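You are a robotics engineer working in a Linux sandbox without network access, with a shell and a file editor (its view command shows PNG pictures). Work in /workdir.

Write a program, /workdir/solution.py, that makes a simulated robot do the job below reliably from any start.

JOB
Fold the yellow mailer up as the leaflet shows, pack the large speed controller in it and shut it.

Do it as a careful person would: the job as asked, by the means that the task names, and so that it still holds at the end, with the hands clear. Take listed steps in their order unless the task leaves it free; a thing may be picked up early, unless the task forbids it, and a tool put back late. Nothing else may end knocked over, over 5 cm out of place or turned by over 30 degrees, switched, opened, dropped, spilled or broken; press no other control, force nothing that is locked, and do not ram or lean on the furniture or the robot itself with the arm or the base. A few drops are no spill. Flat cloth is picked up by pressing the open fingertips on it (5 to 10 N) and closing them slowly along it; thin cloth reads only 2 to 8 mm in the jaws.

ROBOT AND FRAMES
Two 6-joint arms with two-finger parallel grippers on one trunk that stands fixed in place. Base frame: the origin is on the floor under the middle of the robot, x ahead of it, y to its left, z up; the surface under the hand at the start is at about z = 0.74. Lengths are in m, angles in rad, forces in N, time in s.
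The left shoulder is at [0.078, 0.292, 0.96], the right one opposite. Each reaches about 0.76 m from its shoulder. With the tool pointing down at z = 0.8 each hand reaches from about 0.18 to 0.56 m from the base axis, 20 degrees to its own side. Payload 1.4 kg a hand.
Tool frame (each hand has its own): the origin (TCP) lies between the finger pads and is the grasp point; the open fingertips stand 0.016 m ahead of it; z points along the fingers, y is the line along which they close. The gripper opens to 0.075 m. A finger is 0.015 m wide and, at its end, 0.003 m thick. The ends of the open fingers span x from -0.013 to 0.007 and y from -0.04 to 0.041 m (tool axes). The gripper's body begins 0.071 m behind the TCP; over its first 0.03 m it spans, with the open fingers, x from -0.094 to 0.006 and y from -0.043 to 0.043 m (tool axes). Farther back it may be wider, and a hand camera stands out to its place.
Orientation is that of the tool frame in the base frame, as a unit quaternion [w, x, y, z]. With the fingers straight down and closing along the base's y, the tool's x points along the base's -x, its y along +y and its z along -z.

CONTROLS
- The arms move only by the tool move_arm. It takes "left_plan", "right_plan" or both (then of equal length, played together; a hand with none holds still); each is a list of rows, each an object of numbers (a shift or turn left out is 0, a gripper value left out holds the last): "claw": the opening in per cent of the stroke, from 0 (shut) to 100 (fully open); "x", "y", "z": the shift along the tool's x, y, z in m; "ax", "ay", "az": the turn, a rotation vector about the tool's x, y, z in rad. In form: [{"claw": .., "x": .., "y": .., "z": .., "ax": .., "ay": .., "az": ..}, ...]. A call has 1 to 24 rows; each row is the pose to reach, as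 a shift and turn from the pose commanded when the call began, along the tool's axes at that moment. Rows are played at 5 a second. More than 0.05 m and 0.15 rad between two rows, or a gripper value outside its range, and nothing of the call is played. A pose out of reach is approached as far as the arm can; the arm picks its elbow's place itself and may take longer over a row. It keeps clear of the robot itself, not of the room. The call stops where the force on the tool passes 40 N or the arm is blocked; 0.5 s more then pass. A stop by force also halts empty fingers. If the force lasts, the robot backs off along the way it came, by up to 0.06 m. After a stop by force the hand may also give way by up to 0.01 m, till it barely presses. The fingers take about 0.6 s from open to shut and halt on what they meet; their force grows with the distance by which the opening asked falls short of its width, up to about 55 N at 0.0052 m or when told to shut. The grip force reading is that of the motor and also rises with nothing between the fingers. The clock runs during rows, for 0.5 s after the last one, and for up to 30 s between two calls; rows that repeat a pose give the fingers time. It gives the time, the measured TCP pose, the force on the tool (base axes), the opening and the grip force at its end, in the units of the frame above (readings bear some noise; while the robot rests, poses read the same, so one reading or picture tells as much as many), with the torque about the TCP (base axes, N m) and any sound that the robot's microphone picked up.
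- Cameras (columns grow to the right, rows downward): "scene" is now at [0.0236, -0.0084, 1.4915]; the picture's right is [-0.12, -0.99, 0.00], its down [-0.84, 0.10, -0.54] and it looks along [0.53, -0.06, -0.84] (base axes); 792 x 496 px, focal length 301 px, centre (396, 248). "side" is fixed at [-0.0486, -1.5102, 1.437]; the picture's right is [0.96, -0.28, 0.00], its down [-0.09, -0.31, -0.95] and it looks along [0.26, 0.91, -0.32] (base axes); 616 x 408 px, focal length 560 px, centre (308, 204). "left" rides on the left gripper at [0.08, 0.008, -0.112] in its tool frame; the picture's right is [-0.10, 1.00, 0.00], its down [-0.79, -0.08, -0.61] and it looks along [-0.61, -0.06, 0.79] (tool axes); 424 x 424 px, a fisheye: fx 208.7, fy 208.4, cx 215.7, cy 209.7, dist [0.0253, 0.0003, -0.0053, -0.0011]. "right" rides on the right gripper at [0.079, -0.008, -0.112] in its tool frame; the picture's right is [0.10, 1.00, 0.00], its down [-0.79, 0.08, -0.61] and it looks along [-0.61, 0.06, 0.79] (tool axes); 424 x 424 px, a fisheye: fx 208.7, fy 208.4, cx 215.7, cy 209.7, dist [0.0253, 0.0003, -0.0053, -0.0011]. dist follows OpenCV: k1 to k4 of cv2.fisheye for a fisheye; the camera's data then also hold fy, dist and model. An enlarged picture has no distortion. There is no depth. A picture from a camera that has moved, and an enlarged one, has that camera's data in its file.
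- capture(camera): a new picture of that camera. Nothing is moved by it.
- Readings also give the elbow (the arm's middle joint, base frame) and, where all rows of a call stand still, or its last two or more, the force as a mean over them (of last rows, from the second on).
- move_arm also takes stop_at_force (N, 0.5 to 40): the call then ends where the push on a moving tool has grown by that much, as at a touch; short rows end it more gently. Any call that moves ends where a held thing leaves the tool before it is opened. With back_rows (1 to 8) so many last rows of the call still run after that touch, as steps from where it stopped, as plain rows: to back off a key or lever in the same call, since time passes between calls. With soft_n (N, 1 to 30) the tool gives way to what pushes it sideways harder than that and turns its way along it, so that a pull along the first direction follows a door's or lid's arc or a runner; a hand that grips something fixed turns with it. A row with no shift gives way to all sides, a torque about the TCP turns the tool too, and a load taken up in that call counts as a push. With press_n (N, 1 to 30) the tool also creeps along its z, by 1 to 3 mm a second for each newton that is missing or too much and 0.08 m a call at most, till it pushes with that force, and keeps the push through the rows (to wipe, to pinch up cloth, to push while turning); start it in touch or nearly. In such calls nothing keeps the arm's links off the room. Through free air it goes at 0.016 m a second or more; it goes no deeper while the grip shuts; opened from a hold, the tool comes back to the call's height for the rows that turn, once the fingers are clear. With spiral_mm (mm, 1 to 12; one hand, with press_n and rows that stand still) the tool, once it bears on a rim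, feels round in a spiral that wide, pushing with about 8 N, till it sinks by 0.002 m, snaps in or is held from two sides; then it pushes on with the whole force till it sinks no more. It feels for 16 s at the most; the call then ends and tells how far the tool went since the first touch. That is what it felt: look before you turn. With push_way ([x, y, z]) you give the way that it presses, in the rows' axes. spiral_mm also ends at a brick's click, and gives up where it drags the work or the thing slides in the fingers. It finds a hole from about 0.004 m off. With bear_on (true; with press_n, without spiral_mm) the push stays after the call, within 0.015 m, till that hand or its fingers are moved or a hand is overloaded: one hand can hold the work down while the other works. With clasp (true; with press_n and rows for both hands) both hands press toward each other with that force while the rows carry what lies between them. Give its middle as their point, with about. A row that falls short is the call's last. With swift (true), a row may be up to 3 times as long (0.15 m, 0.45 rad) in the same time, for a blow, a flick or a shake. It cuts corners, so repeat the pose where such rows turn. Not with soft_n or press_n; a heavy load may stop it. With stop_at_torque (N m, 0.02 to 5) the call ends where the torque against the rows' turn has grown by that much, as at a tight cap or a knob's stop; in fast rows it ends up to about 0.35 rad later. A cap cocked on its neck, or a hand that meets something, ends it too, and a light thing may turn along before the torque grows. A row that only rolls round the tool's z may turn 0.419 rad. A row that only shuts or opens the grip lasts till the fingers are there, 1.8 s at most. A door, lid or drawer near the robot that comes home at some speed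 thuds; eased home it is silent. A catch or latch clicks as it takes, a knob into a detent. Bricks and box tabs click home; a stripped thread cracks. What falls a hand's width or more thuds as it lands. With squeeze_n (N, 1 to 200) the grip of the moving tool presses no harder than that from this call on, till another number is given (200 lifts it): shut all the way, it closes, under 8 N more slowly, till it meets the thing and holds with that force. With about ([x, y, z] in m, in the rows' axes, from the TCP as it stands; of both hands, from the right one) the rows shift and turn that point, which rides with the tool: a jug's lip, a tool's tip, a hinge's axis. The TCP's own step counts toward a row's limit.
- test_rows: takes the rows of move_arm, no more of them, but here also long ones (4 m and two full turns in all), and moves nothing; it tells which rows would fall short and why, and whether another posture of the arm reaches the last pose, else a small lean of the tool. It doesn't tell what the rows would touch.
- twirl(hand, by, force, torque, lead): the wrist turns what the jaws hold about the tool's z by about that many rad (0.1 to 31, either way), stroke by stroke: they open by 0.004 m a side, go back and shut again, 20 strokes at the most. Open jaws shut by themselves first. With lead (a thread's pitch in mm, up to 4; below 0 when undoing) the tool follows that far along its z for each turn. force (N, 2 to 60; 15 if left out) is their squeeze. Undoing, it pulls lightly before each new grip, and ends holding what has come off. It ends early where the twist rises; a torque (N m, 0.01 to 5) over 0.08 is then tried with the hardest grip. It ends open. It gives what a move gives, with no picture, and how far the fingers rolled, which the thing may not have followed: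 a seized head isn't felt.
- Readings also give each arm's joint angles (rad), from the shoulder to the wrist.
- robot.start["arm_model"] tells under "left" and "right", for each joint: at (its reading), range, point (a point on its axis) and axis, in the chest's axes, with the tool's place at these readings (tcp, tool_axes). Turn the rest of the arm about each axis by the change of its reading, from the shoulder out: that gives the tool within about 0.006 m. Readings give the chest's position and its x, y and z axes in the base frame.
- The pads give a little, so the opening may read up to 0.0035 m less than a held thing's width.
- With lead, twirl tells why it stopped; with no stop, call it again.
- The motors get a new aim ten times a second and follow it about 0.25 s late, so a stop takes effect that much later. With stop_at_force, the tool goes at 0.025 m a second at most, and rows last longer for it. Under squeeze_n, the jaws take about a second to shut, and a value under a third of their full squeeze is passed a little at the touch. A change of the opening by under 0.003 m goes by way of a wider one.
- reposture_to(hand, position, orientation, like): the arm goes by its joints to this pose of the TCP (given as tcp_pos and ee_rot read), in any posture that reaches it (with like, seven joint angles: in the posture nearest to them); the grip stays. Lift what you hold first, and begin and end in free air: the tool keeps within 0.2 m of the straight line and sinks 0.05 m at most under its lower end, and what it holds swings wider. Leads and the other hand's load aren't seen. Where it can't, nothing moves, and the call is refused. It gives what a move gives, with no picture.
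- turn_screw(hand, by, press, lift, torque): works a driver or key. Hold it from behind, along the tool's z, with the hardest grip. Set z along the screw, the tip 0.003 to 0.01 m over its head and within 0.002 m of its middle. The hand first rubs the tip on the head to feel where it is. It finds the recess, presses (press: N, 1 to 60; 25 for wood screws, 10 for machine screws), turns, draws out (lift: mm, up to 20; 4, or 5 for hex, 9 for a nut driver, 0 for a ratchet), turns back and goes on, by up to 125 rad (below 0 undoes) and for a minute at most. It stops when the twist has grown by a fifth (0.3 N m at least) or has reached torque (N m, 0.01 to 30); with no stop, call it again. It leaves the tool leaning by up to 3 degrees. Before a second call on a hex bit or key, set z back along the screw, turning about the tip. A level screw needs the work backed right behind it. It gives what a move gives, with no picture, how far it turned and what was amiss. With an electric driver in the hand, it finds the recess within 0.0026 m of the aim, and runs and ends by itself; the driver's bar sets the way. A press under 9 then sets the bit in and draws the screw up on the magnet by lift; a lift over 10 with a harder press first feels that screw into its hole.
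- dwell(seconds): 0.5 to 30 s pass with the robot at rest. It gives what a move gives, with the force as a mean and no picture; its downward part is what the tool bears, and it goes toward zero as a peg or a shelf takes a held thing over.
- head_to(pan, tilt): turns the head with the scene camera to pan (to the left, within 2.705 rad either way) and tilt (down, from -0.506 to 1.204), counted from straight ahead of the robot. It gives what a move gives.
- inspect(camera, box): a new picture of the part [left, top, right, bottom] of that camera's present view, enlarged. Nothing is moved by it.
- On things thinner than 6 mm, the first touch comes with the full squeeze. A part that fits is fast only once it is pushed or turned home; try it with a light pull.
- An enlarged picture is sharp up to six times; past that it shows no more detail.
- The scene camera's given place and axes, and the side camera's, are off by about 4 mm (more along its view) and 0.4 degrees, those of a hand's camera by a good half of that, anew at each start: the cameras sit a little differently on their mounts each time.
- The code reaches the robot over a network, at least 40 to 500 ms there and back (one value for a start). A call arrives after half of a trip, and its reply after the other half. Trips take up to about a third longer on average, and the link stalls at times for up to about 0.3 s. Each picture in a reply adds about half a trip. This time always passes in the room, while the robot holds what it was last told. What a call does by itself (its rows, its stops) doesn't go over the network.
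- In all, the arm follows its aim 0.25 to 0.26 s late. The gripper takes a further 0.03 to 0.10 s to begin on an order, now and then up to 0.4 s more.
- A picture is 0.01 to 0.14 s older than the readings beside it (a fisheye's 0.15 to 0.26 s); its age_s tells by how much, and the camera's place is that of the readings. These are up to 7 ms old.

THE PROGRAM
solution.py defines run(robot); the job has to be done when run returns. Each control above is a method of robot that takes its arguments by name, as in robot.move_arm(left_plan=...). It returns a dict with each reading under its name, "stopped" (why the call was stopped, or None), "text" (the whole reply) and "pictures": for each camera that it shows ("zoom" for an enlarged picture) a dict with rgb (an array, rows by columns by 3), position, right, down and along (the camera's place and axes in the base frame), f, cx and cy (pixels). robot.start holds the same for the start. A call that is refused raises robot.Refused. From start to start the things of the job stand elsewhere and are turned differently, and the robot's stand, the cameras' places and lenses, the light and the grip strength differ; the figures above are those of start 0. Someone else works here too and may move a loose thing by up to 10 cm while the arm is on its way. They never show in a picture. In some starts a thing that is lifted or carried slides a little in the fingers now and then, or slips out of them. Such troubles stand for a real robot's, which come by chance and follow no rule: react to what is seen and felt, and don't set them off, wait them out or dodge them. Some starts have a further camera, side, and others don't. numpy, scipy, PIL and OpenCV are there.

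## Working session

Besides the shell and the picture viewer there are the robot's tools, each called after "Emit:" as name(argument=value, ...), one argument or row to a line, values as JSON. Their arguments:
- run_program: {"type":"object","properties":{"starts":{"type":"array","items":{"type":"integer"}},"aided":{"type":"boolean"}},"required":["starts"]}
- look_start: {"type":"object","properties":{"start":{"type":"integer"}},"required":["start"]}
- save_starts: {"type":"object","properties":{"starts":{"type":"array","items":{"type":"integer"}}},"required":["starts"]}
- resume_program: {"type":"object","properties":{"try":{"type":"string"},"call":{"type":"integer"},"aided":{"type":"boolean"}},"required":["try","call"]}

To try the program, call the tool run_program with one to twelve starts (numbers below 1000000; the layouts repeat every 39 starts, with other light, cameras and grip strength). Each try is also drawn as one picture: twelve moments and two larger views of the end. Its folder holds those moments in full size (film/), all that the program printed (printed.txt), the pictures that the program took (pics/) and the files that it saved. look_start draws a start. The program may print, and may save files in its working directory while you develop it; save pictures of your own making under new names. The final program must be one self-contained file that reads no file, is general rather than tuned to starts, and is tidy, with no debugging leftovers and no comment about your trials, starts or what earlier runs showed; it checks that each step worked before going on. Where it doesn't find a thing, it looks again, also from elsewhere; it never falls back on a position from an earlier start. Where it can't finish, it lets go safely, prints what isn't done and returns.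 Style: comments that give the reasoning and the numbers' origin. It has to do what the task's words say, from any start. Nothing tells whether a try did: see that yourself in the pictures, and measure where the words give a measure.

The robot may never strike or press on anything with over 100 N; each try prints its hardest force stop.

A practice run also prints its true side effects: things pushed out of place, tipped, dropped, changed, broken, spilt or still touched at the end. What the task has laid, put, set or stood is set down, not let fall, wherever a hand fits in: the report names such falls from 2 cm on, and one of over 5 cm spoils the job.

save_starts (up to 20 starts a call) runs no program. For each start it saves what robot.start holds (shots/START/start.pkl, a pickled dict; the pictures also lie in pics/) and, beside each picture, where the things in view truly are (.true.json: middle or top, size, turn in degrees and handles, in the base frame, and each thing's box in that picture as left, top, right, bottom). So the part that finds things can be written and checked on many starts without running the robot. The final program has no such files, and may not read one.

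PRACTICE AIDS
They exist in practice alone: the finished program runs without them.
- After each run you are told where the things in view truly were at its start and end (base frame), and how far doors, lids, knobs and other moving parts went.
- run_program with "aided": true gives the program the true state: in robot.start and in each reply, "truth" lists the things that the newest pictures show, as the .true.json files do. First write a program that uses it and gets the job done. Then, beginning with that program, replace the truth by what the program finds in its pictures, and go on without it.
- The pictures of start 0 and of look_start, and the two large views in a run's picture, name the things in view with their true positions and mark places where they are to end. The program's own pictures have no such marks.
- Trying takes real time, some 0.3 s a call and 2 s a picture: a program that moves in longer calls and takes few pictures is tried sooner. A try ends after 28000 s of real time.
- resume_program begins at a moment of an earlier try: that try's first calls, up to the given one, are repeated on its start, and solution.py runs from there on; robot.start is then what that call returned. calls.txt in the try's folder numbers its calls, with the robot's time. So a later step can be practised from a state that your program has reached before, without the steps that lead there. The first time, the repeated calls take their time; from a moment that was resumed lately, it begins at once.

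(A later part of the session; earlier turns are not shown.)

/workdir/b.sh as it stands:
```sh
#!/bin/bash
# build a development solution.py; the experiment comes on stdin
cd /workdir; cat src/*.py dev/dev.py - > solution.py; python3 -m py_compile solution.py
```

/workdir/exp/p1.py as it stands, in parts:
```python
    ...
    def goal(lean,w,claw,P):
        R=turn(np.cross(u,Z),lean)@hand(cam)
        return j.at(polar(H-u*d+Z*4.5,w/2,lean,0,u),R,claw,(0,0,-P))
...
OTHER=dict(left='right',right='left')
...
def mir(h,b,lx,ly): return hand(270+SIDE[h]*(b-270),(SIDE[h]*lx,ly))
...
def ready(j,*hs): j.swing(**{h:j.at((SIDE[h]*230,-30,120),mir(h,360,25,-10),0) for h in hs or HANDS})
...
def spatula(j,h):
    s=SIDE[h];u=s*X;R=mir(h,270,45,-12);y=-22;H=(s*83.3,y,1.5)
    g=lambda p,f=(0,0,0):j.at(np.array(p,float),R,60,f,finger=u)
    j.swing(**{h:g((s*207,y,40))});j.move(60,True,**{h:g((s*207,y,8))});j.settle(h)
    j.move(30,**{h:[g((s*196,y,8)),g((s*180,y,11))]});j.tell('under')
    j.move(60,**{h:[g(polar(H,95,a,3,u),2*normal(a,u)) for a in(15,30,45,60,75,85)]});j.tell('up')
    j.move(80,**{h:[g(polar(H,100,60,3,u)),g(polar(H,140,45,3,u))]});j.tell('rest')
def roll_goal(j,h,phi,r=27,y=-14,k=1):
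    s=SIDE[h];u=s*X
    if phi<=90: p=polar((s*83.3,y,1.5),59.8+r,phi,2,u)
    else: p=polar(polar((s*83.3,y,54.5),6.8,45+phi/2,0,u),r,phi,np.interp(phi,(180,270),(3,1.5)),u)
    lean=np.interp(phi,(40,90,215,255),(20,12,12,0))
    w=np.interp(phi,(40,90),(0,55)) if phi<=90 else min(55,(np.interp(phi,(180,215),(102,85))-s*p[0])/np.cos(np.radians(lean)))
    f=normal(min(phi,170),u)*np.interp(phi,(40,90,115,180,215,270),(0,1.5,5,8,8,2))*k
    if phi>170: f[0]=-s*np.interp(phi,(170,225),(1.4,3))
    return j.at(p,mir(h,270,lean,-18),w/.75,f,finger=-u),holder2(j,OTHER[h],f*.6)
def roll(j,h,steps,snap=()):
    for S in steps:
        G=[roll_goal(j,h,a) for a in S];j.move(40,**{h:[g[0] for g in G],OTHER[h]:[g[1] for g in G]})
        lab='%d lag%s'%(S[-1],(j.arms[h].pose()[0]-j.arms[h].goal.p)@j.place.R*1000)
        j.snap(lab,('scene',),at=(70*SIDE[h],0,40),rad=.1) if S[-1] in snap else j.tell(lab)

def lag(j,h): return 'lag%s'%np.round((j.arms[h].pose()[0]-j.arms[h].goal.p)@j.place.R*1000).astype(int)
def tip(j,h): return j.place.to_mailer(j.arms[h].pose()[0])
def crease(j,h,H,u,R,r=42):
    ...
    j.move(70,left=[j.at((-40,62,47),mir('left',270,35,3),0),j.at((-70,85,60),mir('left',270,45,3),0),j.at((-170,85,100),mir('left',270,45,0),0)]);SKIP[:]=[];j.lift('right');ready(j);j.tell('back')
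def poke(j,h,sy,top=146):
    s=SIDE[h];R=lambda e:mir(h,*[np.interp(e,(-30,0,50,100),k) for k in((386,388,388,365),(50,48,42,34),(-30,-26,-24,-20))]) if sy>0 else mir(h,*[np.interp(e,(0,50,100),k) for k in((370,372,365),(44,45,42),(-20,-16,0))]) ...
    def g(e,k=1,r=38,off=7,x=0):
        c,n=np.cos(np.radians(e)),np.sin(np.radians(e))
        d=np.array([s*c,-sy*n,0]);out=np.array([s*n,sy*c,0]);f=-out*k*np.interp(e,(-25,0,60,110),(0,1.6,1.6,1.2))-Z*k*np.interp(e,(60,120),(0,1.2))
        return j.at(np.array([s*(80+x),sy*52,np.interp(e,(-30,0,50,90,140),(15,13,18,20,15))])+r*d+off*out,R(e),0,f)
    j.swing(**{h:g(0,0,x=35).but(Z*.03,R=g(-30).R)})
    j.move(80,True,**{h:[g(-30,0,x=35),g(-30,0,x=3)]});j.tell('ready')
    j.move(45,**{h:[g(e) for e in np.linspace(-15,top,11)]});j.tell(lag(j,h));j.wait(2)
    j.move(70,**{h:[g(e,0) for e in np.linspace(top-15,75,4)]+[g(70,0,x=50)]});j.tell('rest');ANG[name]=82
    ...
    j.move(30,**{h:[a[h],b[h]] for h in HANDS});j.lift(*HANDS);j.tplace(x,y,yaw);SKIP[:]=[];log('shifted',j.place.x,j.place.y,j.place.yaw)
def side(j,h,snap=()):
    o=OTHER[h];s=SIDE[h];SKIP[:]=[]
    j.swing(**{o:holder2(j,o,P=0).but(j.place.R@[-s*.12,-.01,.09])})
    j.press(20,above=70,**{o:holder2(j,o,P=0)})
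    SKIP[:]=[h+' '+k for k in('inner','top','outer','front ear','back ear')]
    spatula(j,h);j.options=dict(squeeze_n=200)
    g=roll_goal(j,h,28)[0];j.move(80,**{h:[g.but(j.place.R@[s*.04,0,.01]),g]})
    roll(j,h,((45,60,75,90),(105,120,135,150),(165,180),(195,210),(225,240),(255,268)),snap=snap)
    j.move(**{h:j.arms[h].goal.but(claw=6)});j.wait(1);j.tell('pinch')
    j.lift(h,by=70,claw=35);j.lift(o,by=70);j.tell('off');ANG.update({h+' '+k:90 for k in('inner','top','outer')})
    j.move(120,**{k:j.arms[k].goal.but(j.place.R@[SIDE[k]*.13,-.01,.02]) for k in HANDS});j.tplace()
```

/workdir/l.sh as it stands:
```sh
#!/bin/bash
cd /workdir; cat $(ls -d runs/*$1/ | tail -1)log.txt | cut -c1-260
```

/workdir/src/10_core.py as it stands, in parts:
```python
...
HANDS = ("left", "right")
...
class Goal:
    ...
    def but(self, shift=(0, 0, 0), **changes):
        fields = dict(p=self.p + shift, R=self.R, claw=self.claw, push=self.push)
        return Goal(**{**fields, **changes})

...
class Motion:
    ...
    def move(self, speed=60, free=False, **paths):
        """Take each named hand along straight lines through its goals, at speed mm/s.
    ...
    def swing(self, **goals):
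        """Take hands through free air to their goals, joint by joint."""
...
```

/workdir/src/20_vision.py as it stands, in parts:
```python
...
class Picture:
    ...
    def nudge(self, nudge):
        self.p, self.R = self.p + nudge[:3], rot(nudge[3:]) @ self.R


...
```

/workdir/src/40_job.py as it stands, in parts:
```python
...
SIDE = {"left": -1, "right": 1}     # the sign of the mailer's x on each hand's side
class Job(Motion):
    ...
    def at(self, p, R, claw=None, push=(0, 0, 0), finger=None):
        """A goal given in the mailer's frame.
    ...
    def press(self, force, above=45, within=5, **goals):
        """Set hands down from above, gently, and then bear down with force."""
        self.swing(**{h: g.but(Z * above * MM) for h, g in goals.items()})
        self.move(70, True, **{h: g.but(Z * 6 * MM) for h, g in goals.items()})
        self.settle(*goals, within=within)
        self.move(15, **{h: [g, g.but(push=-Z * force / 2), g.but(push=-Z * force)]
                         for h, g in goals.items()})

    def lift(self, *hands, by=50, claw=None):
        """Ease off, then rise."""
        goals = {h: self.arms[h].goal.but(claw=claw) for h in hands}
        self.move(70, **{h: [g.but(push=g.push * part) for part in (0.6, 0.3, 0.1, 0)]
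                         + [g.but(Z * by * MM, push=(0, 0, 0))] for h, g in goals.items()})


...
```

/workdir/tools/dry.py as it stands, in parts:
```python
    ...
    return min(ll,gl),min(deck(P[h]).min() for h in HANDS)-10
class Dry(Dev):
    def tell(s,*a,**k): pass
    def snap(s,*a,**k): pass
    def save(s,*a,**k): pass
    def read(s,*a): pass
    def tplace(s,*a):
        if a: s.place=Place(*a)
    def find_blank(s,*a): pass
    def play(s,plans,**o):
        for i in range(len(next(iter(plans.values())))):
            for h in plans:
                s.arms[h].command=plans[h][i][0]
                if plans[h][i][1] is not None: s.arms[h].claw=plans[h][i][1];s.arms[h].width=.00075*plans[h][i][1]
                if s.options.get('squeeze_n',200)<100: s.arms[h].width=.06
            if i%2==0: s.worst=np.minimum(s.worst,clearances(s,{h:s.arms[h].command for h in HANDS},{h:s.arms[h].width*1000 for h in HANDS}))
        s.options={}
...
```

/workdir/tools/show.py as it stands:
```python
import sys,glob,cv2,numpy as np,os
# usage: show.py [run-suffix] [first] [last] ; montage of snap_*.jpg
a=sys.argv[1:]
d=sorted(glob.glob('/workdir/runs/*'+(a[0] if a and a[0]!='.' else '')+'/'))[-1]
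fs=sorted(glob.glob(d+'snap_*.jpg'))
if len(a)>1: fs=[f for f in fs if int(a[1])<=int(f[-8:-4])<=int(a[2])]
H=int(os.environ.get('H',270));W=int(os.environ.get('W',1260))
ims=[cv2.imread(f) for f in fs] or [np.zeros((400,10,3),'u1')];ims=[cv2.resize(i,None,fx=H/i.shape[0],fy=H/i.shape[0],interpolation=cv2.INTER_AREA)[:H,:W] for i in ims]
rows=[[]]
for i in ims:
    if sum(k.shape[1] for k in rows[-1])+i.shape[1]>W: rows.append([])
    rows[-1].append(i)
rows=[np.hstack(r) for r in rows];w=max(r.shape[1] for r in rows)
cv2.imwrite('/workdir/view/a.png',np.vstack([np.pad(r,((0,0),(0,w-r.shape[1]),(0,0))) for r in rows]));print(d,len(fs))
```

Emit:
resume_program(
  try="042_start28",
  call=173,
  aided=true,
)

```text
start 28: the program ran to its end; ended at 527 s after 51 calls; force stops 0; side effects: return box is still touched; return box left side is still touched; return box left inner is still touched; picture: runs/043_start28/film.png
truly, at the start (base frame, m): yellow mailer middle [0.406, 0.127, 0.741], turned -70.0 degrees; large speed controller middle [0.524, -0.156, 0.758], turned 98.0 degrees; yellow mailer inside top [0.41, 0.128, 0.743], turned -70.0 degrees; blue plug middle [0.372, -0.531, 0.746], turned -180.0 degrees; orange plug middle [0.317, -0.531, 0.746], turned -180.0 degrees; blue lead middle [0.375, -0.415, 0.743]; orange lead middle [0.32, -0.415, 0.743]; red plug middle [0.262, -0.529, 0.746], turned -180.0 degrees; red lead middle [0.265, -0.415, 0.743]; yellow mailer left front ear middle [0.299, 0.197, 0.741], turned to -0.0 degrees (shut 90.0, open 0.0); yellow mailer left outer wall middle [0.369, 0.23, 0.741], turned to -0.0 degrees (shut 90.0, open 0.0); yellow mailer front wall middle [0.333, 0.1, 0.741], turned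 to 0.0 degrees (shut 90.0, open 0.0); blue plug middle [0.372, -0.298, 0.746], turned 0.0 degrees; yellow mailer left wall top middle [0.359, 0.258, 0.741], turned to -0.0 degrees (shut 90.0, open 0.0); orange plug middle [0.317, -0.298, 0.746], turned 0.0 degrees; yellow mailer left inner wall middle [0.349, 0.285, 0.741], turned to -0.0 degrees (shut 90.0, open 0.0)
truly, at the end (base frame, m): yellow mailer middle [0.389, 0.061, 0.741], turned -89.0 degrees; large speed controller middle [0.524, -0.156, 0.758], turned 98.0 degrees; yellow mailer inside top [0.393, 0.061, 0.743], turned -89.0 degrees; yellow mailer left front ear middle [0.354, 0.141, 0.77], turned to 89.6 degrees (shut 90.0, open 0.0); yellow mailer left inner wall middle [0.388, 0.136, 0.772], turned to 109.4 degrees (shut 90.0, open 0.0); yellow mailer left wall top middle [0.388, 0.141, 0.796], turned to 65.1 degrees (shut 90.0, open 0.0); yellow mailer left outer wall middle [0.388, 0.144, 0.768], turned to 89.7 degrees (shut 90.0, open 0.0); yellow mailer right front ear middle [0.356, -0.021, 0.77], turned to 85.4 degrees (shut 90.0, open 0.0); yellow mailer front wall middle [0.333, 0.06, 0.767], turned to 80.8 degrees (shut 90.0, open 0.0); yellow mailer left back ear middle [0.422, 0.141, 0.77], turned to 89.7 degrees (shut 90.0, open 0.0); yellow mailer right outer wall middle [0.39, -0.041, 0.76], turned to 44.9 degrees (shut 90.0, open 0.0); yellow mailer right back ear middle [0.424, -0.023, 0.77], turned to 77.0 degrees (shut 90.0, open 0.0); yellow mailer right inner wall middle [0.39, -0.039, 0.8], turned to 64.6 degrees (shut 90.0, open 0.0); yellow mailer right wall top middle [0.39, -0.06, 0.782], turned to 37.6 degrees (shut 90.0, open 0.0); yellow mailer back wall middle [0.445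, 0.062, 0.768], turned to 79.5 degrees (shut 90.0, open 0.0); yellow mailer left lid wing middle [0.458, 0.153, 0.843], turned to 0.1 degrees (shut 90.0, open 0.0)
truly, parts that move: yellow mailer left front ear turns from 90 (shut) to 0 (open) degrees: -0 at the start, -15.8 to 154.7 on the way, 89.6 at the end; yellow mailer left outer wall turns from 90 (shut) to 0 (open) degrees: -0 at the start, -0 to 92.3 on the way, 89.7 at the end; yellow mailer front wall turns from 90 (shut) to 0 (open) degrees: 0 at the start, 0 to 87.2 on the way, 80.8 at the end; yellow mailer left wall top turns from 90 (shut) to 0 (open) degrees: -0 at the start, -0 to 73.8 on the way, 65.1 at the end; yellow mailer left inner wall turns from 90 (shut) to 0 (open) degrees: -0 at the start, -0 to 109.4 on the way, 109.4 at the end; yellow mailer right inner wall turns from 90 (shut) to 0 (open) degrees: 7.7 at the start, 7.7 to 116 on the way, 64.6 at the end; yellow mailer right wall top turns from 90 (shut) to 0 (open) degrees: 0.3 at the start, 0.3 to 71.6 on the way, 37.6 at the end; yellow mailer right outer wall turns from 90 (shut) to 0 (open) degrees: 0 at the start, 0 to 91.1 on the way, 44.9 at the end
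```

```bash
cd /workdir; ./l.sh; H=250 python3 tools/show.py
```

```text
175 ready L[-111.3,-76.6,16.1]f[-2,1,3] R[36.2,1.4,8.2]f[0,-2,15] m[2,1,1] 0 t0 B=82 F=82 lI=6 lfe=-16 rI=8 rbe=77 rfe=85 rw=-6
176 lag[-1 -9 -3] L[-53.2,-33.5,12.4]f[-2,4,-2] m[2,1,1] 0 t0 lbe=77 lfe=155
178 rest L[-149.9,-16.4,19.6]f[2,-1,1] m[2,1,1] 0 t0 F=81 lfe=88
182 snap ears L[-230.6,-31.8,118.8]f[0,-1,-2] R[228.9,-29.4,120.8]f[-2,3,-1] m[1,1,1] 0 t0 
189 under L[-37.4,-20.1,5.7]f[1,0,20] R[173.2,-22.2,22.3]f[3,1,-2]w44 g0 m[0,2,1] 0 t0 rI=11
190 up R[74.9,-24.0,114.6]f[4,-4,0]w44 g0 m[0,2,1] 0 t0 B=79 rI=18 rO=77 rT=7 rbe=86 rfe=86
191 rest R[167.8,-23.2,113.7]f[-1,0,-4]w44 g0 m[0,2,1] 0 t0 rI=11 rO=37 rT=1.3 rfe=85
193 90 lag[-5.4  1.   1.5] L[-36.0,-18.4,6.4]f[-1,0,21] R[106.8,-12.2,84.2]f[4,-4,0]w55 g0 m[0,2,1] 0 t0 B=78 rI=14 rO=89 rT=3.7 rbe=89 rfe=89
194 150 lag[-11.9   0.7  -0.3] R[68.1,-12.6,71.6]f[1,0,4]w45 g0 m[0,2,1] 0 t0 rI=29 rO=91 rT=40 rbe=93 rfe=94
195 180 lag[-2.4 -3.9 -7.1] R[74.4,-17.0,49.9]f[0,2,6]w51 g1 m[0,2,1] 0 t0 rI=39 rO=84 rT=72 rbe=88 rfe=88
196 210 lag[-2.3 -9.4 -9.8] R[67.8,-22.8,33.2]f[1,-1,4]w36 g0 m[0,2,1] 0 t0 B=78 rI=65 rO=87 rfe=89
197 240 lag[  0.9 -10.7  -7.8] R[74.1,-24.6,25.1]f[3,-3,2]w22 g3 m[0,2,1] 0 t0 rI=95 rO=89 rT=66 rbe=89
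198 268 lag[-0.  -9.6 -3. ] R[79.5,-23.6,24.7]f[-1,1,0]w11 g8 m[0,2,1] 0 t0 B=79 rI=111 rO=90 rbe=90 rfe=90
200 pinch R[80.9,-24.5,24.2]f[7,-5,4]w8 g33 m[0,2,1] 0 t0 B=80 rI=116 rT=64
202 off L[-37.6,-17.2,75.4]f[0,1,-2] R[75.3,-16.4,96.8]f[0,1,-2]w26 g0 m[0,2,1] 0 t0 rI=65 rO=50 rT=38 rbe=79 rfe=85
205 snap right L[-167.6,-25.9,97.1]f[1,2,-1] R[209.3,-24.5,116.6]f[-3,4,0]w26 g0 m[1,1,1] 0 t0 
215 under L[-168.6,-22.1,25.3]f[-3,2,-2]w45 g0 R[35.6,-18.3,7.6]f[-2,2,15] m[2,1,1] 0 t0 lI=10 lO=3.0 lT=2.1 rO=45 rbe=77
216 up L[-75.2,-24.3,115.8]f[0,4,0]w45 g0 m[2,1,1] 0 t0 B=78 lI=16 lO=76 lT=8 lbe=85
217 rest L[-169.4,-24.1,114.0]f[2,-3,1]w45 g0 m[2,1,1] 0 t0 lI=9 lO=36 lT=1.3
219 90 lag[ 3.3 -1.  -0.5] L[-108.9,-14.1,82.1]f[-3,-4,0]w55 g0 m[2,1,1] 0 t0 B=77 lI=12 lO=87 lT=5 lbe=88 lfe=89
220 150 lag[10.2 -3.5 -1.5] L[-69.8,-16.8,70.4]f[-1,1,4]w45 g0 m[2,1,1] 0 t0 lI=24 lO=92 lT=42 lbe=99 lfe=103
221 180 lag[ 5.1 -3.2 -3.8] L[-71.7,-16.3,53.2]f[0,1,4]w52 g0 m[2,1,1] 0 t0 lI=25 lO=87 lT=74 lbe=90 lfe=89
222 210 lag[ 4.6 -6.3 -5.8] L[-65.5,-19.7,37.2]f[-1,0,5]w35 g1 R[35.5,-18.2,7.5]f[0,-1,16] m[2,1,1] 0 t0 B=78 lI=57 lT=73
223 240 lag[ 2.7 -7.9 -2.8] L[-70.6,-21.8,30.2]f[-3,-2,5]w24 g2 m[2,1,1] 0 t0 lI=85 lO=88 lT=70
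  !! 224 ['stopped in row 5 (left hand): the held thing left the tool; the commanded pose is now the measured one']
EXC [('experiment', 901), ('side', 891), ('roll', 831), ('move', 254), ('follow', 753), ('follow', 299), ('play', 330)] Failed('stopped in row 5 (left hand): the held thing left the tool; the commanded pose is now the measured one')
/workdir/runs/043_start28/ 2
```

View /workdir/view/a.png

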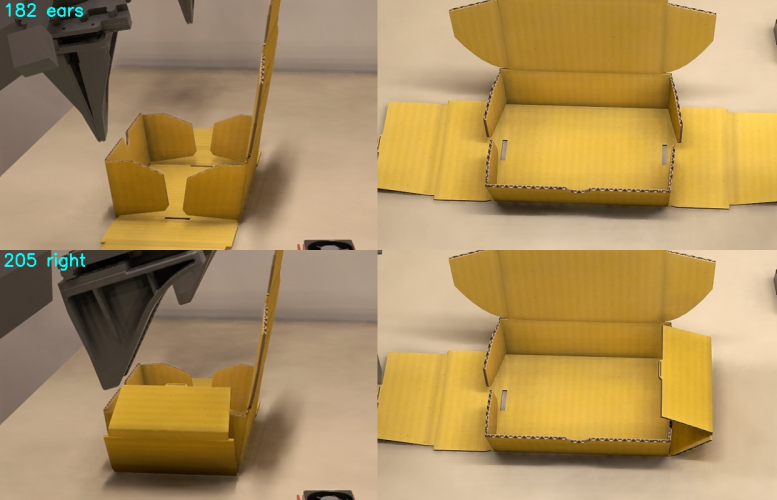

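```bash
cd /workdir; python3 - <<'E'
s=open('exp/p1.py').read()
s=s.replace("def side(j,h,snap=()):","""def nudge(j,h):
    s=SIDE[h];R=mir(h,270,45,0);SKIP[:]=['back','front',h+' back ear',h+' front ear']
    g=lambda x,y,z,f=0:j.at((s*x,y,z),R,0,(0,f,0))
    j.swing(**{h:g(160,75,60)})
    j.move(80,True,**{h:g(66,75,34)});j.move(30,**{h:g(66,57,34,-1)});j.tell('nb')
    j.move(100,True,**{h:[g(66,75,34),g(150,75,45),g(150,-85,40),g(66,-85,30)]});j.tell()
    j.move(30,**{h:g(66,-72,30,1)});j.tell('nf')
    j.move(100,**{h:[g(66,-85,30),g(150,-85,45)]});j.tell()
def side(j,h,snap=(),first=True):""").replace("    SKIP[:]=[h+' '+k for k in('inner'","    if first: nudge(j,h)\n    SKIP[:]=[h+' '+k for k in('inner'")
s=s.replace("""        G=[roll_goal(j,h,a) for a in S];j.move(40,**{h:[g[0] for g in G],OTHER[h]:[g[1] for g in G]})
""","""        G=[roll_goal(j,h,a) for a in S]
        try: j.move(40,**{h:[g[0] for g in G],OTHER[h]:[g[1] for g in G]})
        except Failed as e:
            if 'held thing' not in str(e): raise
            j.tell('stop');j.move(40,**{h:G[-1][0],OTHER[h]:G[-1][1]})
""").replace("def poke(j,h,sy,top=146):\n","def poke(j,h,sy):\n    top=162 if sy>0 else 146\n")
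open('exp/p1.py','w').write(s)
E
cat > /tmp/e.py <<'E'
RESUME=(43,182)
def experiment(j):
    ANG.update({'front':86,'back':86,'right back ear':85,'left back ear':85,'right front ear':85,'left front ear':85})
    side(j,'right');j.snap('right',at=(0,0,60),rad=.17)
    side(j,'left',first=False);j.snap('left',at=(0,0,60),rad=.17)
E
cat exp/p1.py /tmp/e.py | ./b.sh;python3 tools/dry.py | grep -v "3.1, 'right inner"
```

```text
BAD keep 115 deck 22 table 50 lim 0.71  (0.0, 'right wing', [1, 8, -28], 'r') j.move(80,True,**{h:g(66,75,34)});j.move(30,**{h:g(66,57,34,
dry done
```

Emit:
resume_program(
  try="043_start28",
  call=182,
  aided=true,
)

```text
start 28: the program ran to its end; ended at 558 s after 58 calls; force stops 0; side effects: none; picture: runs/044_start28/film.png
truly, at the start (base frame, m): yellow mailer middle [0.406, 0.127, 0.741], turned -70.0 degrees; large speed controller middle [0.524, -0.156, 0.758], turned 98.0 degrees; yellow mailer inside top [0.41, 0.128, 0.743], turned -70.0 degrees; blue plug middle [0.372, -0.531, 0.746], turned -180.0 degrees; orange plug middle [0.317, -0.531, 0.746], turned -180.0 degrees; blue lead middle [0.375, -0.415, 0.743]; orange lead middle [0.32, -0.415, 0.743]; red plug middle [0.262, -0.529, 0.746], turned -180.0 degrees; red lead middle [0.265, -0.415, 0.743]; yellow mailer left front ear middle [0.299, 0.197, 0.741], turned to -0.0 degrees (shut 90.0, open 0.0); yellow mailer left outer wall middle [0.369, 0.23, 0.741], turned to -0.0 degrees (shut 90.0, open 0.0); yellow mailer front wall middle [0.333, 0.1, 0.741], turned to 0.0 degrees (shut 90.0, open 0.0); blue plug middle [0.372, -0.298, 0.746], turned 0.0 degrees; yellow mailer left wall top middle [0.359, 0.258, 0.741], turned to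 -0.0 degrees (shut 90.0, open 0.0); orange plug middle [0.317, -0.298, 0.746], turned 0.0 degrees; yellow mailer left inner wall middle [0.349, 0.285, 0.741], turned to -0.0 degrees (shut 90.0, open 0.0)
truly, at the end (base frame, m): yellow mailer middle [0.378, 0.029, 0.741], turned -80.0 degrees; large speed controller middle [0.524, -0.156, 0.758], turned 98.0 degrees; yellow mailer inside top [0.382, 0.029, 0.743], turned -80.0 degrees; yellow mailer right inner wall middle [0.397, -0.082, 0.804], turned to 52.8 degrees (shut 90.0, open 0.0); yellow mailer right wall top middle [0.4, -0.095, 0.779], turned to 30.4 degrees (shut 90.0, open 0.0); yellow mailer right front ear middle [0.362, -0.057, 0.768], turned to 85.2 degrees (shut 90.0, open 0.0); yellow mailer right outer wall middle [0.396, -0.074, 0.759], turned to 40.1 degrees (shut 90.0, open 0.0); yellow mailer right back ear middle [0.426, -0.049, 0.77], turned to 76.9 degrees (shut 90.0, open 0.0); yellow mailer right lid wing middle [0.462, -0.049, 0.844], turned to 0.8 degrees (shut 90.0, open 0.0); yellow mailer front wall middle [0.325, 0.019, 0.768], turned to 86.8 degrees (shut 90.0, open 0.0); yellow mailer left wall top middle [0.357, 0.144, 0.786], turned to 37.7 degrees (shut 90.0, open 0.0); yellow mailer left lid wing middle [0.43, 0.13, 0.844], turned to 0.1 degrees (shut 90.0, open 0.0); yellow mailer left inner wall middle [0.361, 0.121, 0.801], turned to 64.5 degrees (shut 90.0, open 0.0); yellow mailer lid middle [0.446, 0.041, 0.843], turned to -1.0 degrees (shut 90.0, open 0.0); yellow mailer left outer wall middle [0.36, 0.127, 0.762], turned to 50.6 degrees (shut 90.0, open 0.0); yellow mailer back wall middle [0.433, 0.038, 0.768], turned to 80.5 degrees (shut 90.0, open 0.0)
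truly, parts that move: yellow mailer left front ear turns from 90 (shut) to 0 (open) degrees: -0 at the start, -15.7 to 154.7 on the way, 87.6 at the end; yellow mailer left outer wall turns from 90 (shut) to 0 (open) degrees: -0 at the start, -0 to 90.5 on the way, 50.6 at the end; yellow mailer front wall turns from 90 (shut) to 0 (open) degrees: 0 at the start, 0 to 92.7 on the way, 86.8 at the end; yellow mailer left wall top turns from 90 (shut) to 0 (open) degrees: -0 at the start, -0 to 73.1 on the way, 37.7 at the end; yellow mailer left inner wall turns from 90 (shut) to 0 (open) degrees: -0 at the start, -0 to 113.4 on the way, 64.5 at the end; yellow mailer right back ear turns from 90 (shut) to 0 (open) degrees: 77 at the start, 76.9 to 90.3 on the way, 76.9 at the end; yellow mailer right front ear turns from 90 (shut) to 0 (open) degrees: 85.4 at the start, 85.2 to 89.8 on the way, 85.2 at the end; yellow mailer right outer wall turns from 90 (shut) to 0 (open) degrees: 0 at the start, 0 to 90.4 on the way, 40.1 at the end
```

```bash
cd /workdir; ./l.sh; H=250 python3 tools/show.py
```

```text
189 nb L[-37.7,-19.4,5.3]f[0,0,20] R[66.3,60.0,32.9]f[-1,6,-2] m[0,3,1] 0 t0 B=90 F=81 lbe=77 lfe=88 lid=-2.5 rI=8 rbe=77 rfe=85 rw=6
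190  R[68.9,-88.2,29.8]f[4,-4,3] m[0,3,1] 0 t0 B=86 lid=-1.4
191 nf R[69.7,-78.4,29.2]f[3,-6,4] m[0,3,1] 0 t0 F=93
192  R[150.6,-84.4,44.9]f[-1,2,-3] m[0,3,1] 0 t0 F=88 lI=6
196 under R[169.9,-23.0,22.6]f[3,0,-3]w45 g1 m[0,3,1] 0 t0 rI=11 rO=1.2 rT=1.2
197 up R[75.4,-24.2,114.3]f[4,-4,1]w45 g1 m[0,3,1] 0 t0 B=81 rI=18 rO=77 rT=7 rbe=86 rfe=88 rw=0.8
198 rest R[166.7,-22.2,115.4]f[-1,0,-2]w44 g0 m[0,3,1] 0 t0 rI=11 rO=36 rT=1.3 rfe=85
200 90 lag[-4.4 -0.1  1.1] L[-36.6,-17.9,6.5]f[0,0,21] R[107.8,-13.2,83.7]f[4,-3,-1]w55 g0 m[0,3,1] 0 t0 B=78 F=87 rI=14 rO=88 rT=4.0 rbe=89 rfe=89
201 150 lag[-12.   -0.3  -2.5] R[68.0,-13.6,69.4]f[2,1,4]w45 g0 m[0,3,1] 0 t0 rI=30 rO=90 rT=44 rbe=90
202 180 lag[-2.8 -4.  -6.6] R[74.0,-17.2,50.5]f[1,1,5]w51 g0 m[0,3,1] 0 t0 rI=35 rO=84 rT=74 rbe=88
203 210 lag[-3.6 -8.4 -8.5] R[66.5,-21.9,34.5]f[0,0,4]w36 g1 m[0,3,1] 0 t0 B=79 rI=60 rO=87
204 240 lag[-0.7 -9.6 -6.3] R[72.5,-23.4,26.6]f[4,-2,3]w26 g0 m[0,3,1] 0 t0 rI=85 rO=88 rT=70
  !! 205 ['stopped in row 5 (right hand): the held thing left the tool; the commanded pose is now the measured one']
205 stop R[77.5,-23.5,25.1]f[-1,-1,0]w22 g5 m[0,3,1] 0 t0 rI=102 rO=89 rT=65
206 268 lag[ 0.1 -9.6 -3.4] R[79.7,-23.6,24.3]f[7,-4,3]w12 g3 m[0,3,1] 0 t0 B=80 rI=110 rT=66 rbe=90
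208 pinch R[81.6,-22.7,24.3]f[4,-1,-5]w9 g34 m[0,3,2] 0 t0 rI=113 rO=90
210 off L[-37.7,-18.9,73.3]f[0,0,-1] R[75.1,-15.4,98.3]f[1,0,-2]w26 g0 m[0,3,1] 0 t0 rI=64 rO=51 rT=40 rbe=79 rfe=85
213 snap right L[-168.0,-29.0,92.8]f[1,4,-1] R[208.8,-26.4,117.6]f[-3,4,1]w26 g0 m[1,1,1] 0 t0 
223 under L[-172.0,-23.2,21.5]f[-4,2,-1]w45 g0 R[34.4,-18.3,7.7]f[-3,1,15] m[2,0,1] 0 t0 lI=8 lO=1.0 rO=45 rbe=77
224 up L[-74.0,-24.7,112.8]f[-2,3,0]w45 g0 m[2,0,1] 0 t0 B=78 lI=16 lO=76 lT=8 lbe=86
225 rest L[-166.9,-26.9,112.9]f[2,-4,0]w45 g0 m[2,0,1] 0 t0 lI=9 lO=36 lT=1.3
227 90 lag[ 1.6 -4.8 -3.2] L[-110.6,-17.9,79.5]f[-2,-2,-1]w55 g0 R[33.3,-19.5,7.3]f[-1,1,17] m[2,0,1] 0 t0 B=77 lI=12 lO=86 lT=4.9 lbe=88 lfe=89
228 150 lag[ 5.3 -5.4 -4.5] L[-74.7,-18.7,67.3]f[-2,1,4]w45 g0 m[2,0,1] 0 t0 lI=26 lO=90 lT=44 lbe=92 lfe=91
229 180 lag[ 3.8 -4.6 -6.7] L[-72.9,-17.8,50.3]f[-1,2,5]w52 g0 m[2,0,1] 0 t0 lI=31 lO=89 lT=72 lbe=94 lfe=89
230 210 lag[ 5.2 -7.5 -6.2] L[-64.9,-20.9,36.7]f[0,1,5]w36 g1 m[2,0,1] 0 t0 B=79 lI=56 lO=88 lT=73 lbe=91
231 240 lag[ 3.  -9.4 -4.2] L[-70.3,-23.3,28.8]f[-5,-3,4]w24 g2 m[2,0,1] 0 t0 lI=85 lT=70 lbe=89
  !! 232 ['stopped in row 5 (left hand): the held thing left the tool; the commanded pose is now the measured one']
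232 stop L[-75.0,-23.2,27.6]f[-2,0,1]w11 g5 R[37.5,-18.2,5.9]f[3,-1,7] m[2,0,1] 0 t0 B=80 lI=109 lO=90 lT=66 lbe=90
233 268 lag[ 3.2 -8.8 -0.7] L[-76.3,-22.8,27.0]f[-4,-5,6]w11 g5 R[34.4,-18.2,6.6]f[0,0,19] m[2,0,1] 0 t0 
235 pinch L[-77.3,-22.3,26.7]f[-4,-6,7]w9 g33 m[2,0,1] 0 t0 B=81 lI=113
237 off L[-77.9,-15.6,97.5]f[0,0,-3]w26 g0 R[39.4,-18.0,68.6]f[0,-1,-3] m[2,0,1] 0 t0 lI=65 lO=51 lT=38 lbe=79 lfe=88
240 snap left L[-238.6,26.4,115.4]f[1,2,0]w26 g0 R[130.1,-37.7,90.4]f[-2,3,-1] m[1,1,1] 0 t0 rI=53 rO=40 rT=30
/workdir/runs/044_start28/ 2
```

View /workdir/view/a.png

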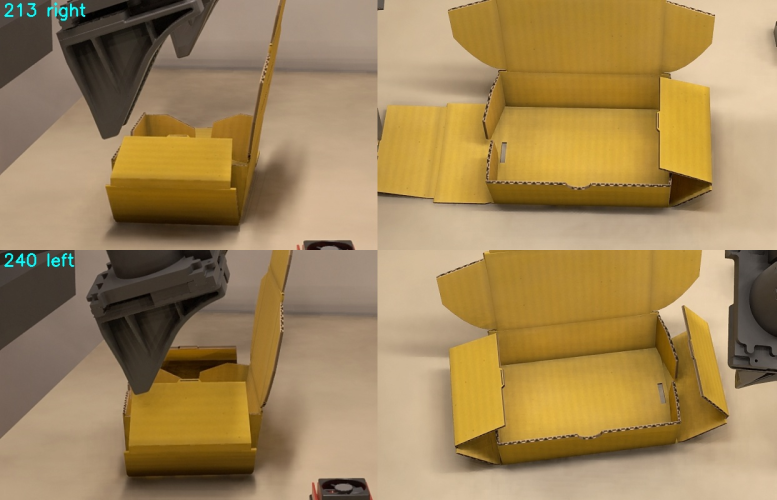

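```bash
cd /workdir; cat > /tmp/e.py <<'E'
RESUME=(44,204)
def experiment(j):
    ANG.update({'front':86,'back':80,'right back ear':85,'left back ear':85,'right front ear':85,'left front ear':85})
    h='left';s=-1
    j.lift(h,by=70);j.tell('lifted');j.move(120,left=j.arms[h].goal.but(j.place.R@[-.13,-.01,.02]))
    R=mir(h,270,45,10);g=lambda x,y,z,f=0:j.at((s*x,y,z),R,0,(0,f,0))
    j.swing(left=g(160,80,60));j.move(80,True,left=g(62,80,36));j.move(30,left=g(62,57,36,-1.5));j.tell('nb')
    for c in(24,18,14,10,4): j.play({'right':[(j.arms['right'].command,c)]});j.tell(c)
    j.snap('p',('side','right'),at=(60,0,30),rad=.1)
    j.move(80,left=[g(62,80,36),g(160,80,60)]);j.lift('right',by=70,claw=35);j.snap('off',at=(60,0,30),rad=.1)
E
cat exp/p1.py /tmp/e.py | ./b.sh;sed -i 's/^class Dry(Dev):/class Dry(Dev):\n    worst=np.array([999.,999])/' tools/dry.py; python3 tools/dry.py
```

```text
BAD keep 3 deck 27 table 33 lim 0.78 (45, 'rack', 'rack') (8.3, 'left front ear', [6, 23, -62], 'l') j.lift(h,by=70);j.tell('lifted');j.move(120,left=j.arms[h].g
BAD keep 128 deck 55 table 46 lim 0.58  (0.0, 'back', [6, 0, -16], 'l') j.swing(left=g(160,80,60));j.move(80,True,left=g(62,80,36));
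BAD keep 137 deck 55 table 46 lim 0.24  (3.5, 'back', [6, -6, -16], 'l') j.move(80,left=[g(62,80,36),g(160,80,60)]);j.lift('right',by
dry done
```

Emit:
resume_program(
  try="044_start28",
  call=204,
  aided=true,
)

```text
start 28: the program ran to its end; ended at 519 s after 16 calls; force stops 0; side effects: return box front is still touched; return box right side is still touched; return box right inner is still touched; picture: runs/045_start28/film.png
truly, at the start (base frame, m): yellow mailer middle [0.406, 0.127, 0.741], turned -70.0 degrees; large speed controller middle [0.524, -0.156, 0.758], turned 98.0 degrees; yellow mailer inside top [0.41, 0.128, 0.743], turned -70.0 degrees; blue plug middle [0.372, -0.531, 0.746], turned -180.0 degrees; orange plug middle [0.317, -0.531, 0.746], turned -180.0 degrees; blue lead middle [0.375, -0.415, 0.743]; orange lead middle [0.32, -0.415, 0.743]; red plug middle [0.262, -0.529, 0.746], turned -180.0 degrees; red lead middle [0.265, -0.415, 0.743]; yellow mailer left front ear middle [0.299, 0.197, 0.741], turned to -0.0 degrees (shut 90.0, open 0.0); yellow mailer left outer wall middle [0.369, 0.23, 0.741], turned to -0.0 degrees (shut 90.0, open 0.0); yellow mailer front wall middle [0.333, 0.1, 0.741], turned to 0.0 degrees (shut 90.0, open 0.0); blue plug middle [0.372, -0.298, 0.746], turned 0.0 degrees; yellow mailer left wall top middle [0.359, 0.258, 0.741], turned to -0.0 degrees (shut 90.0, open 0.0); orange plug middle [0.317, -0.298, 0.746], turned 0.0 degrees; yellow mailer left inner wall middle [0.349, 0.285, 0.741], turned to -0.0 degrees (shut 90.0, open 0.0)
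truly, at the end (base frame, m): yellow mailer middle [0.374, 0.057, 0.792], turned -81.0 degrees; large speed controller middle [0.524, -0.156, 0.758], turned 98.0 degrees; yellow mailer inside top [0.378, 0.057, 0.791], turned -81.0 degrees; yellow mailer right front ear middle [0.37, -0.017, 0.845], turned to 89.0 degrees (shut 90.0, open 0.0); yellow mailer right inner wall middle [0.4, 0.0, 0.835], turned to 95.5 degrees (shut 90.0, open 0.0); yellow mailer right outer wall middle [0.399, -0.019, 0.831], turned to 87.2 degrees (shut 90.0, open 0.0); yellow mailer right wall top middle [0.411, -0.011, 0.855], turned to 56.0 degrees (shut 90.0, open 0.0); yellow mailer right back ear middle [0.426, -0.013, 0.815], turned to 89.0 degrees (shut 90.0, open 0.0); yellow mailer left lid wing middle [0.46, 0.172, 0.836], turned to 0.1 degrees (shut 90.0, open 0.0); yellow mailer front wall middle [0.338, 0.06, 0.839], turned to 85.0 degrees (shut 90.0, open 0.0); yellow mailer left back ear middle [0.401, 0.147, 0.785], turned to 76.3 degrees (shut 90.0, open 0.0); yellow mailer right lid wing middle [0.487, -0.005, 0.87], turned to 0.8 degrees (shut 90.0, open 0.0); yellow mailer back wall middle [0.433, 0.066, 0.79], turned to 84.9 degrees (shut 90.0, open 0.0); yellow mailer left inner wall middle [0.35, 0.221, 0.764], turned to 6.7 degrees (shut 90.0, open 0.0); yellow mailer left wall top middle [0.353, 0.193, 0.767], turned to 0.5 degrees (shut 90.0, open 0.0); yellow mailer left outer wall middle [0.357, 0.164, 0.772], turned to 0.4 degrees (shut 90.0, open 0.0)
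truly, parts that move: yellow mailer left front ear turns from 90 (shut) to 0 (open) degrees: -0 at the start, -0 to 87.6 on the way, 87.3 at the end; yellow mailer left outer wall turns from 90 (shut) to 0 (open) degrees: -0 at the start, -0.1 to 0.4 on the way, 0.4 at the end; yellow mailer front wall turns from 90 (shut) to 0 (open) degrees: 0 at the start, 0 to 92.7 on the way, 85 at the end; yellow mailer left wall top turns from 90 (shut) to 0 (open) degrees: -0 at the start, -0 to 0.6 on the way, 0.5 at the end; yellow mailer left inner wall turns from 90 (shut) to 0 (open) degrees: -0 at the start, -0 to 6.7 on the way, 6.7 at the end; yellow mailer right inner wall turns from 90 (shut) to 0 (open) degrees: 7.8 at the start, 7.8 to 109.8 on the way, 95.5 at the end; yellow mailer right wall top turns from 90 (shut) to 0 (open) degrees: 0.3 at the start, 0.3 to 74.6 on the way, 56 at the end; yellow mailer right lid wing turns from 90 (shut) to 0 (open) degrees: -5.6 at the start, -5.6 to 6.5 on the way, 0.8 at the end
```

```bash
cd /workdir; ./l.sh; H=220 python3 tools/show.py
```

```text
205 lifted L[-38.6,-15.8,76.1]f[0,0,-3] R[72.7,-23.7,25.7]f[4,-4,2]w24 g2 m[0,3,1] 0 t0 B=80 F=87 lbe=76 lfe=88 lid=-1.3 rI=87 rO=88 rT=70 rbe=89 rfe=89
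209 nb L[-62.4,51.0,35.5]f[-2,5,-1] R[71.3,-23.7,25.0]f[3,-3,3]w24 g0 m[-5,-6,1] 6 t0 B=82
210 24 R[71.6,-24.1,24.2]f[2,-2,3]w18 g1 m[-7,-6,1] 6 t0 rI=96
211 18 R[71.4,-24.5,23.9]f[2,-2,2]w14 g1 m[-10,-6,1] 5 t0 rI=104 rO=89
212 14 R[71.0,-24.8,23.9]f[3,-2,3]w10 g5 m[-12,-4,6] 3 t3 B=84 rI=110
213 10 R[70.8,-25.3,24.0]f[2,-2,2]w9 g26 m[-12,-3,7] 3 t4 rT=71
214 4 R[70.3,-25.3,24.0]f[2,-3,4]w9 g26 m[-13,-3,7] 2 t4 B=85
216 snap p R[70.3,-25.3,24.0]f[2,-3,4]w9 g26 m[-13,-3,7] 2 t4 
220 snap off L[-161.4,80.2,59.7]f[1,-6,0] R[72.8,-14.9,102.7]f[0,0,-3]w26 g1 m[4,-14,52] 8 t30 F=85 lI=7 rI=96 rO=87 rT=56
/workdir/runs/045_start28/ 2
```

View /workdir/view/a.png

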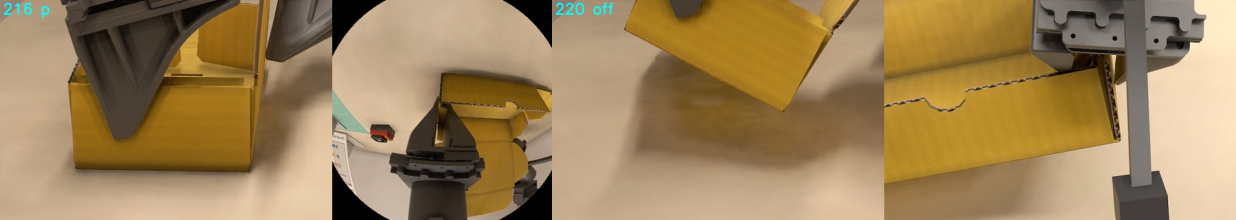

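```bash
cd /workdir; python3 - <<'E'
s=open('exp/p1.py').read()
s=s.replace("R=mir(h,270,45,-12);y=-22","R=mir(h,270,45,-19);y=-27").replace("r=27,y=-14","r=27,y=-19").replace("mir(h,270,lean,-18)","mir(h,270,lean,-20)")
s=s.replace("g=lambda x,y,z,f=0:j.at((s*x,y,z),R,0,(0,f,0))","g=lambda x,y,z,f=0:j.at((s*x,y,z),mir(h,270,45,8*(y>0)),0,(0,f,0))").replace("g(66,57,34,-1)","g(66,55,34,-1)")
s=s.replace("(40,90,115,180,215,270),(0,1.5,5,8,8,2)","(40,90,115,180,215,270),(0,1,4,7,6,1.5)")
s=s.replace("j.lift(h,by=70,claw=35);j.lift(o,by=70)","j.lift(h,by=70,claw=45);j.lift(o,by=80)")
open('exp/p1.py','w').write(s)
E
cat > /tmp/e.py <<'E'
RESUME=(43,182)
def experiment(j):
    ANG.update({'front':87,'back':87,'right back ear':85,'left back ear':85,'right front ear':85,'left front ear':85})
    for h in HANDS:
        o=OTHER[h];j.press(14,above=65,**{o:j.at((SIDE[o]*39,5,6),mir(o,360,30,-14),0)})
        poke(j,h,1);j.lift(o,by=70);SKIP[:]=[];ready(j);j.tplace()
    side(j,'right');j.snap('right',at=(0,0,60),rad=.17)
    side(j,'left',first=False);j.snap('left',at=(0,0,60),rad=.17)
E
cat exp/p1.py /tmp/e.py | ./b.sh;python3 tools/dry.py | grep -v "3.1, 'right inner"
```

```text
BAD keep 43 deck 119 table 21 lim 0.30 (4, 'rack', 'finger') (1.4, 'left front ear', [2, -12, -38], 'l') j.move(45,**{h:[g(e) for e in np.linspace(-15,top,11)]});j.t
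BAD keep 47 deck 119 table 34 lim 0.34 (9, 'rack', 'rack') (1.7, 'left front ear', [2, -12, -38], 'l') j.move(70,**{h:[g(e,0) for e in np.linspace(top-15,75,4)]+[g
BAD keep 114 deck 22 table 45 lim 0.65  (0.0, 'right wing', [6, 9, -30], 'r') j.move(80,True,**{h:g(66,75,34)});j.move(30,**{h:g(66,55,34,
dry done
```

Emit:
resume_program(
  try="043_start28",
  call=182,
  aided=true,
)

```text
start 28: the program ran to its end; ended at 619 s after 77 calls; force stops 0; side effects: none; picture: runs/046_start28/film.png
truly, at the start (base frame, m): yellow mailer middle [0.406, 0.127, 0.741], turned -70.0 degrees; large speed controller middle [0.524, -0.156, 0.758], turned 98.0 degrees; yellow mailer inside top [0.41, 0.128, 0.743], turned -70.0 degrees; blue plug middle [0.372, -0.531, 0.746], turned -180.0 degrees; orange plug middle [0.317, -0.531, 0.746], turned -180.0 degrees; blue lead middle [0.375, -0.415, 0.743]; orange lead middle [0.32, -0.415, 0.743]; red plug middle [0.262, -0.529, 0.746], turned -180.0 degrees; red lead middle [0.265, -0.415, 0.743]; yellow mailer left front ear middle [0.299, 0.197, 0.741], turned to -0.0 degrees (shut 90.0, open 0.0); yellow mailer left outer wall middle [0.369, 0.23, 0.741], turned to -0.0 degrees (shut 90.0, open 0.0); yellow mailer front wall middle [0.333, 0.1, 0.741], turned to 0.0 degrees (shut 90.0, open 0.0); blue plug middle [0.372, -0.298, 0.746], turned 0.0 degrees; yellow mailer left wall top middle [0.359, 0.258, 0.741], turned to -0.0 degrees (shut 90.0, open 0.0); orange plug middle [0.317, -0.298, 0.746], turned 0.0 degrees; yellow mailer left inner wall middle [0.349, 0.285, 0.741], turned to -0.0 degrees (shut 90.0, open 0.0)
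truly, at the end (base frame, m): yellow mailer middle [0.389, 0.064, 0.741], turned -90.0 degrees; large speed controller middle [0.524, -0.156, 0.758], turned 98.0 degrees; yellow mailer inside top [0.393, 0.064, 0.743], turned -90.0 degrees; yellow mailer right inner wall middle [0.389, -0.044, 0.803], turned to 34.3 degrees (shut 90.0, open 0.0); yellow mailer right wall top middle [0.389, -0.06, 0.779], turned to 53.7 degrees (shut 90.0, open 0.0); yellow mailer right outer wall middle [0.389, -0.04, 0.759], turned to 39.7 degrees (shut 90.0, open 0.0); yellow mailer right front ear middle [0.358, -0.018, 0.768], turned to 85.3 degrees (shut 90.0, open 0.0); yellow mailer right lid wing middle [0.45, -0.027, 0.845], turned to -4.8 degrees (shut 90.0, open 0.0); yellow mailer left wall top middle [0.388, 0.179, 0.786], turned to 55.8 degrees (shut 90.0, open 0.0); yellow mailer left inner wall middle [0.388, 0.158, 0.805], turned to 34.7 degrees (shut 90.0, open 0.0); yellow mailer right back ear middle [0.42, -0.016, 0.768], turned to 88.7 degrees (shut 90.0, open 0.0); yellow mailer left lid wing middle [0.448, 0.155, 0.845], turned to 0.1 degrees (shut 90.0, open 0.0); yellow mailer left outer wall middle [0.388, 0.164, 0.762], turned to 51.4 degrees (shut 90.0, open 0.0); yellow mailer left front ear middle [0.357, 0.145, 0.768], turned to 87.6 degrees (shut 90.0, open 0.0); yellow mailer left back ear middle [0.42, 0.145, 0.768], turned to 86.6 degrees (shut 90.0, open 0.0); yellow mailer front wall middle [0.335, 0.064, 0.768], turned to 85.8 degrees (shut 90.0, open 0.0)
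truly, parts that move: yellow mailer left front ear turns from 90 (shut) to 0 (open) degrees: -0 at the start, -0 to 90.5 on the way, 87.6 at the end; yellow mailer left outer wall turns from 90 (shut) to 0 (open) degrees: -0 at the start, -0 to 90.5 on the way, 51.4 at the end; yellow mailer front wall turns from 90 (shut) to 0 (open) degrees: 0 at the start, 0 to 92.7 on the way, 85.8 at the end; yellow mailer left wall top turns from 90 (shut) to 0 (open) degrees: -0 at the start, -0 to 97.3 on the way, 55.8 at the end; yellow mailer left inner wall turns from 90 (shut) to 0 (open) degrees: -0 at the start, -0 to 65.4 on the way, 34.7 at the end; yellow mailer right inner wall turns from 90 (shut) to 0 (open) degrees: 7.8 at the start, 7.8 to 67.4 on the way, 34.3 at the end; yellow mailer right wall top turns from 90 (shut) to 0 (open) degrees: 0.3 at the start, 0.3 to 97.8 on the way, 53.7 at the end; yellow mailer right lid wing turns from 90 (shut) to 0 (open) degrees: -5.6 at the start, -5.6 to -4.7 on the way, -4.8 at the end
```

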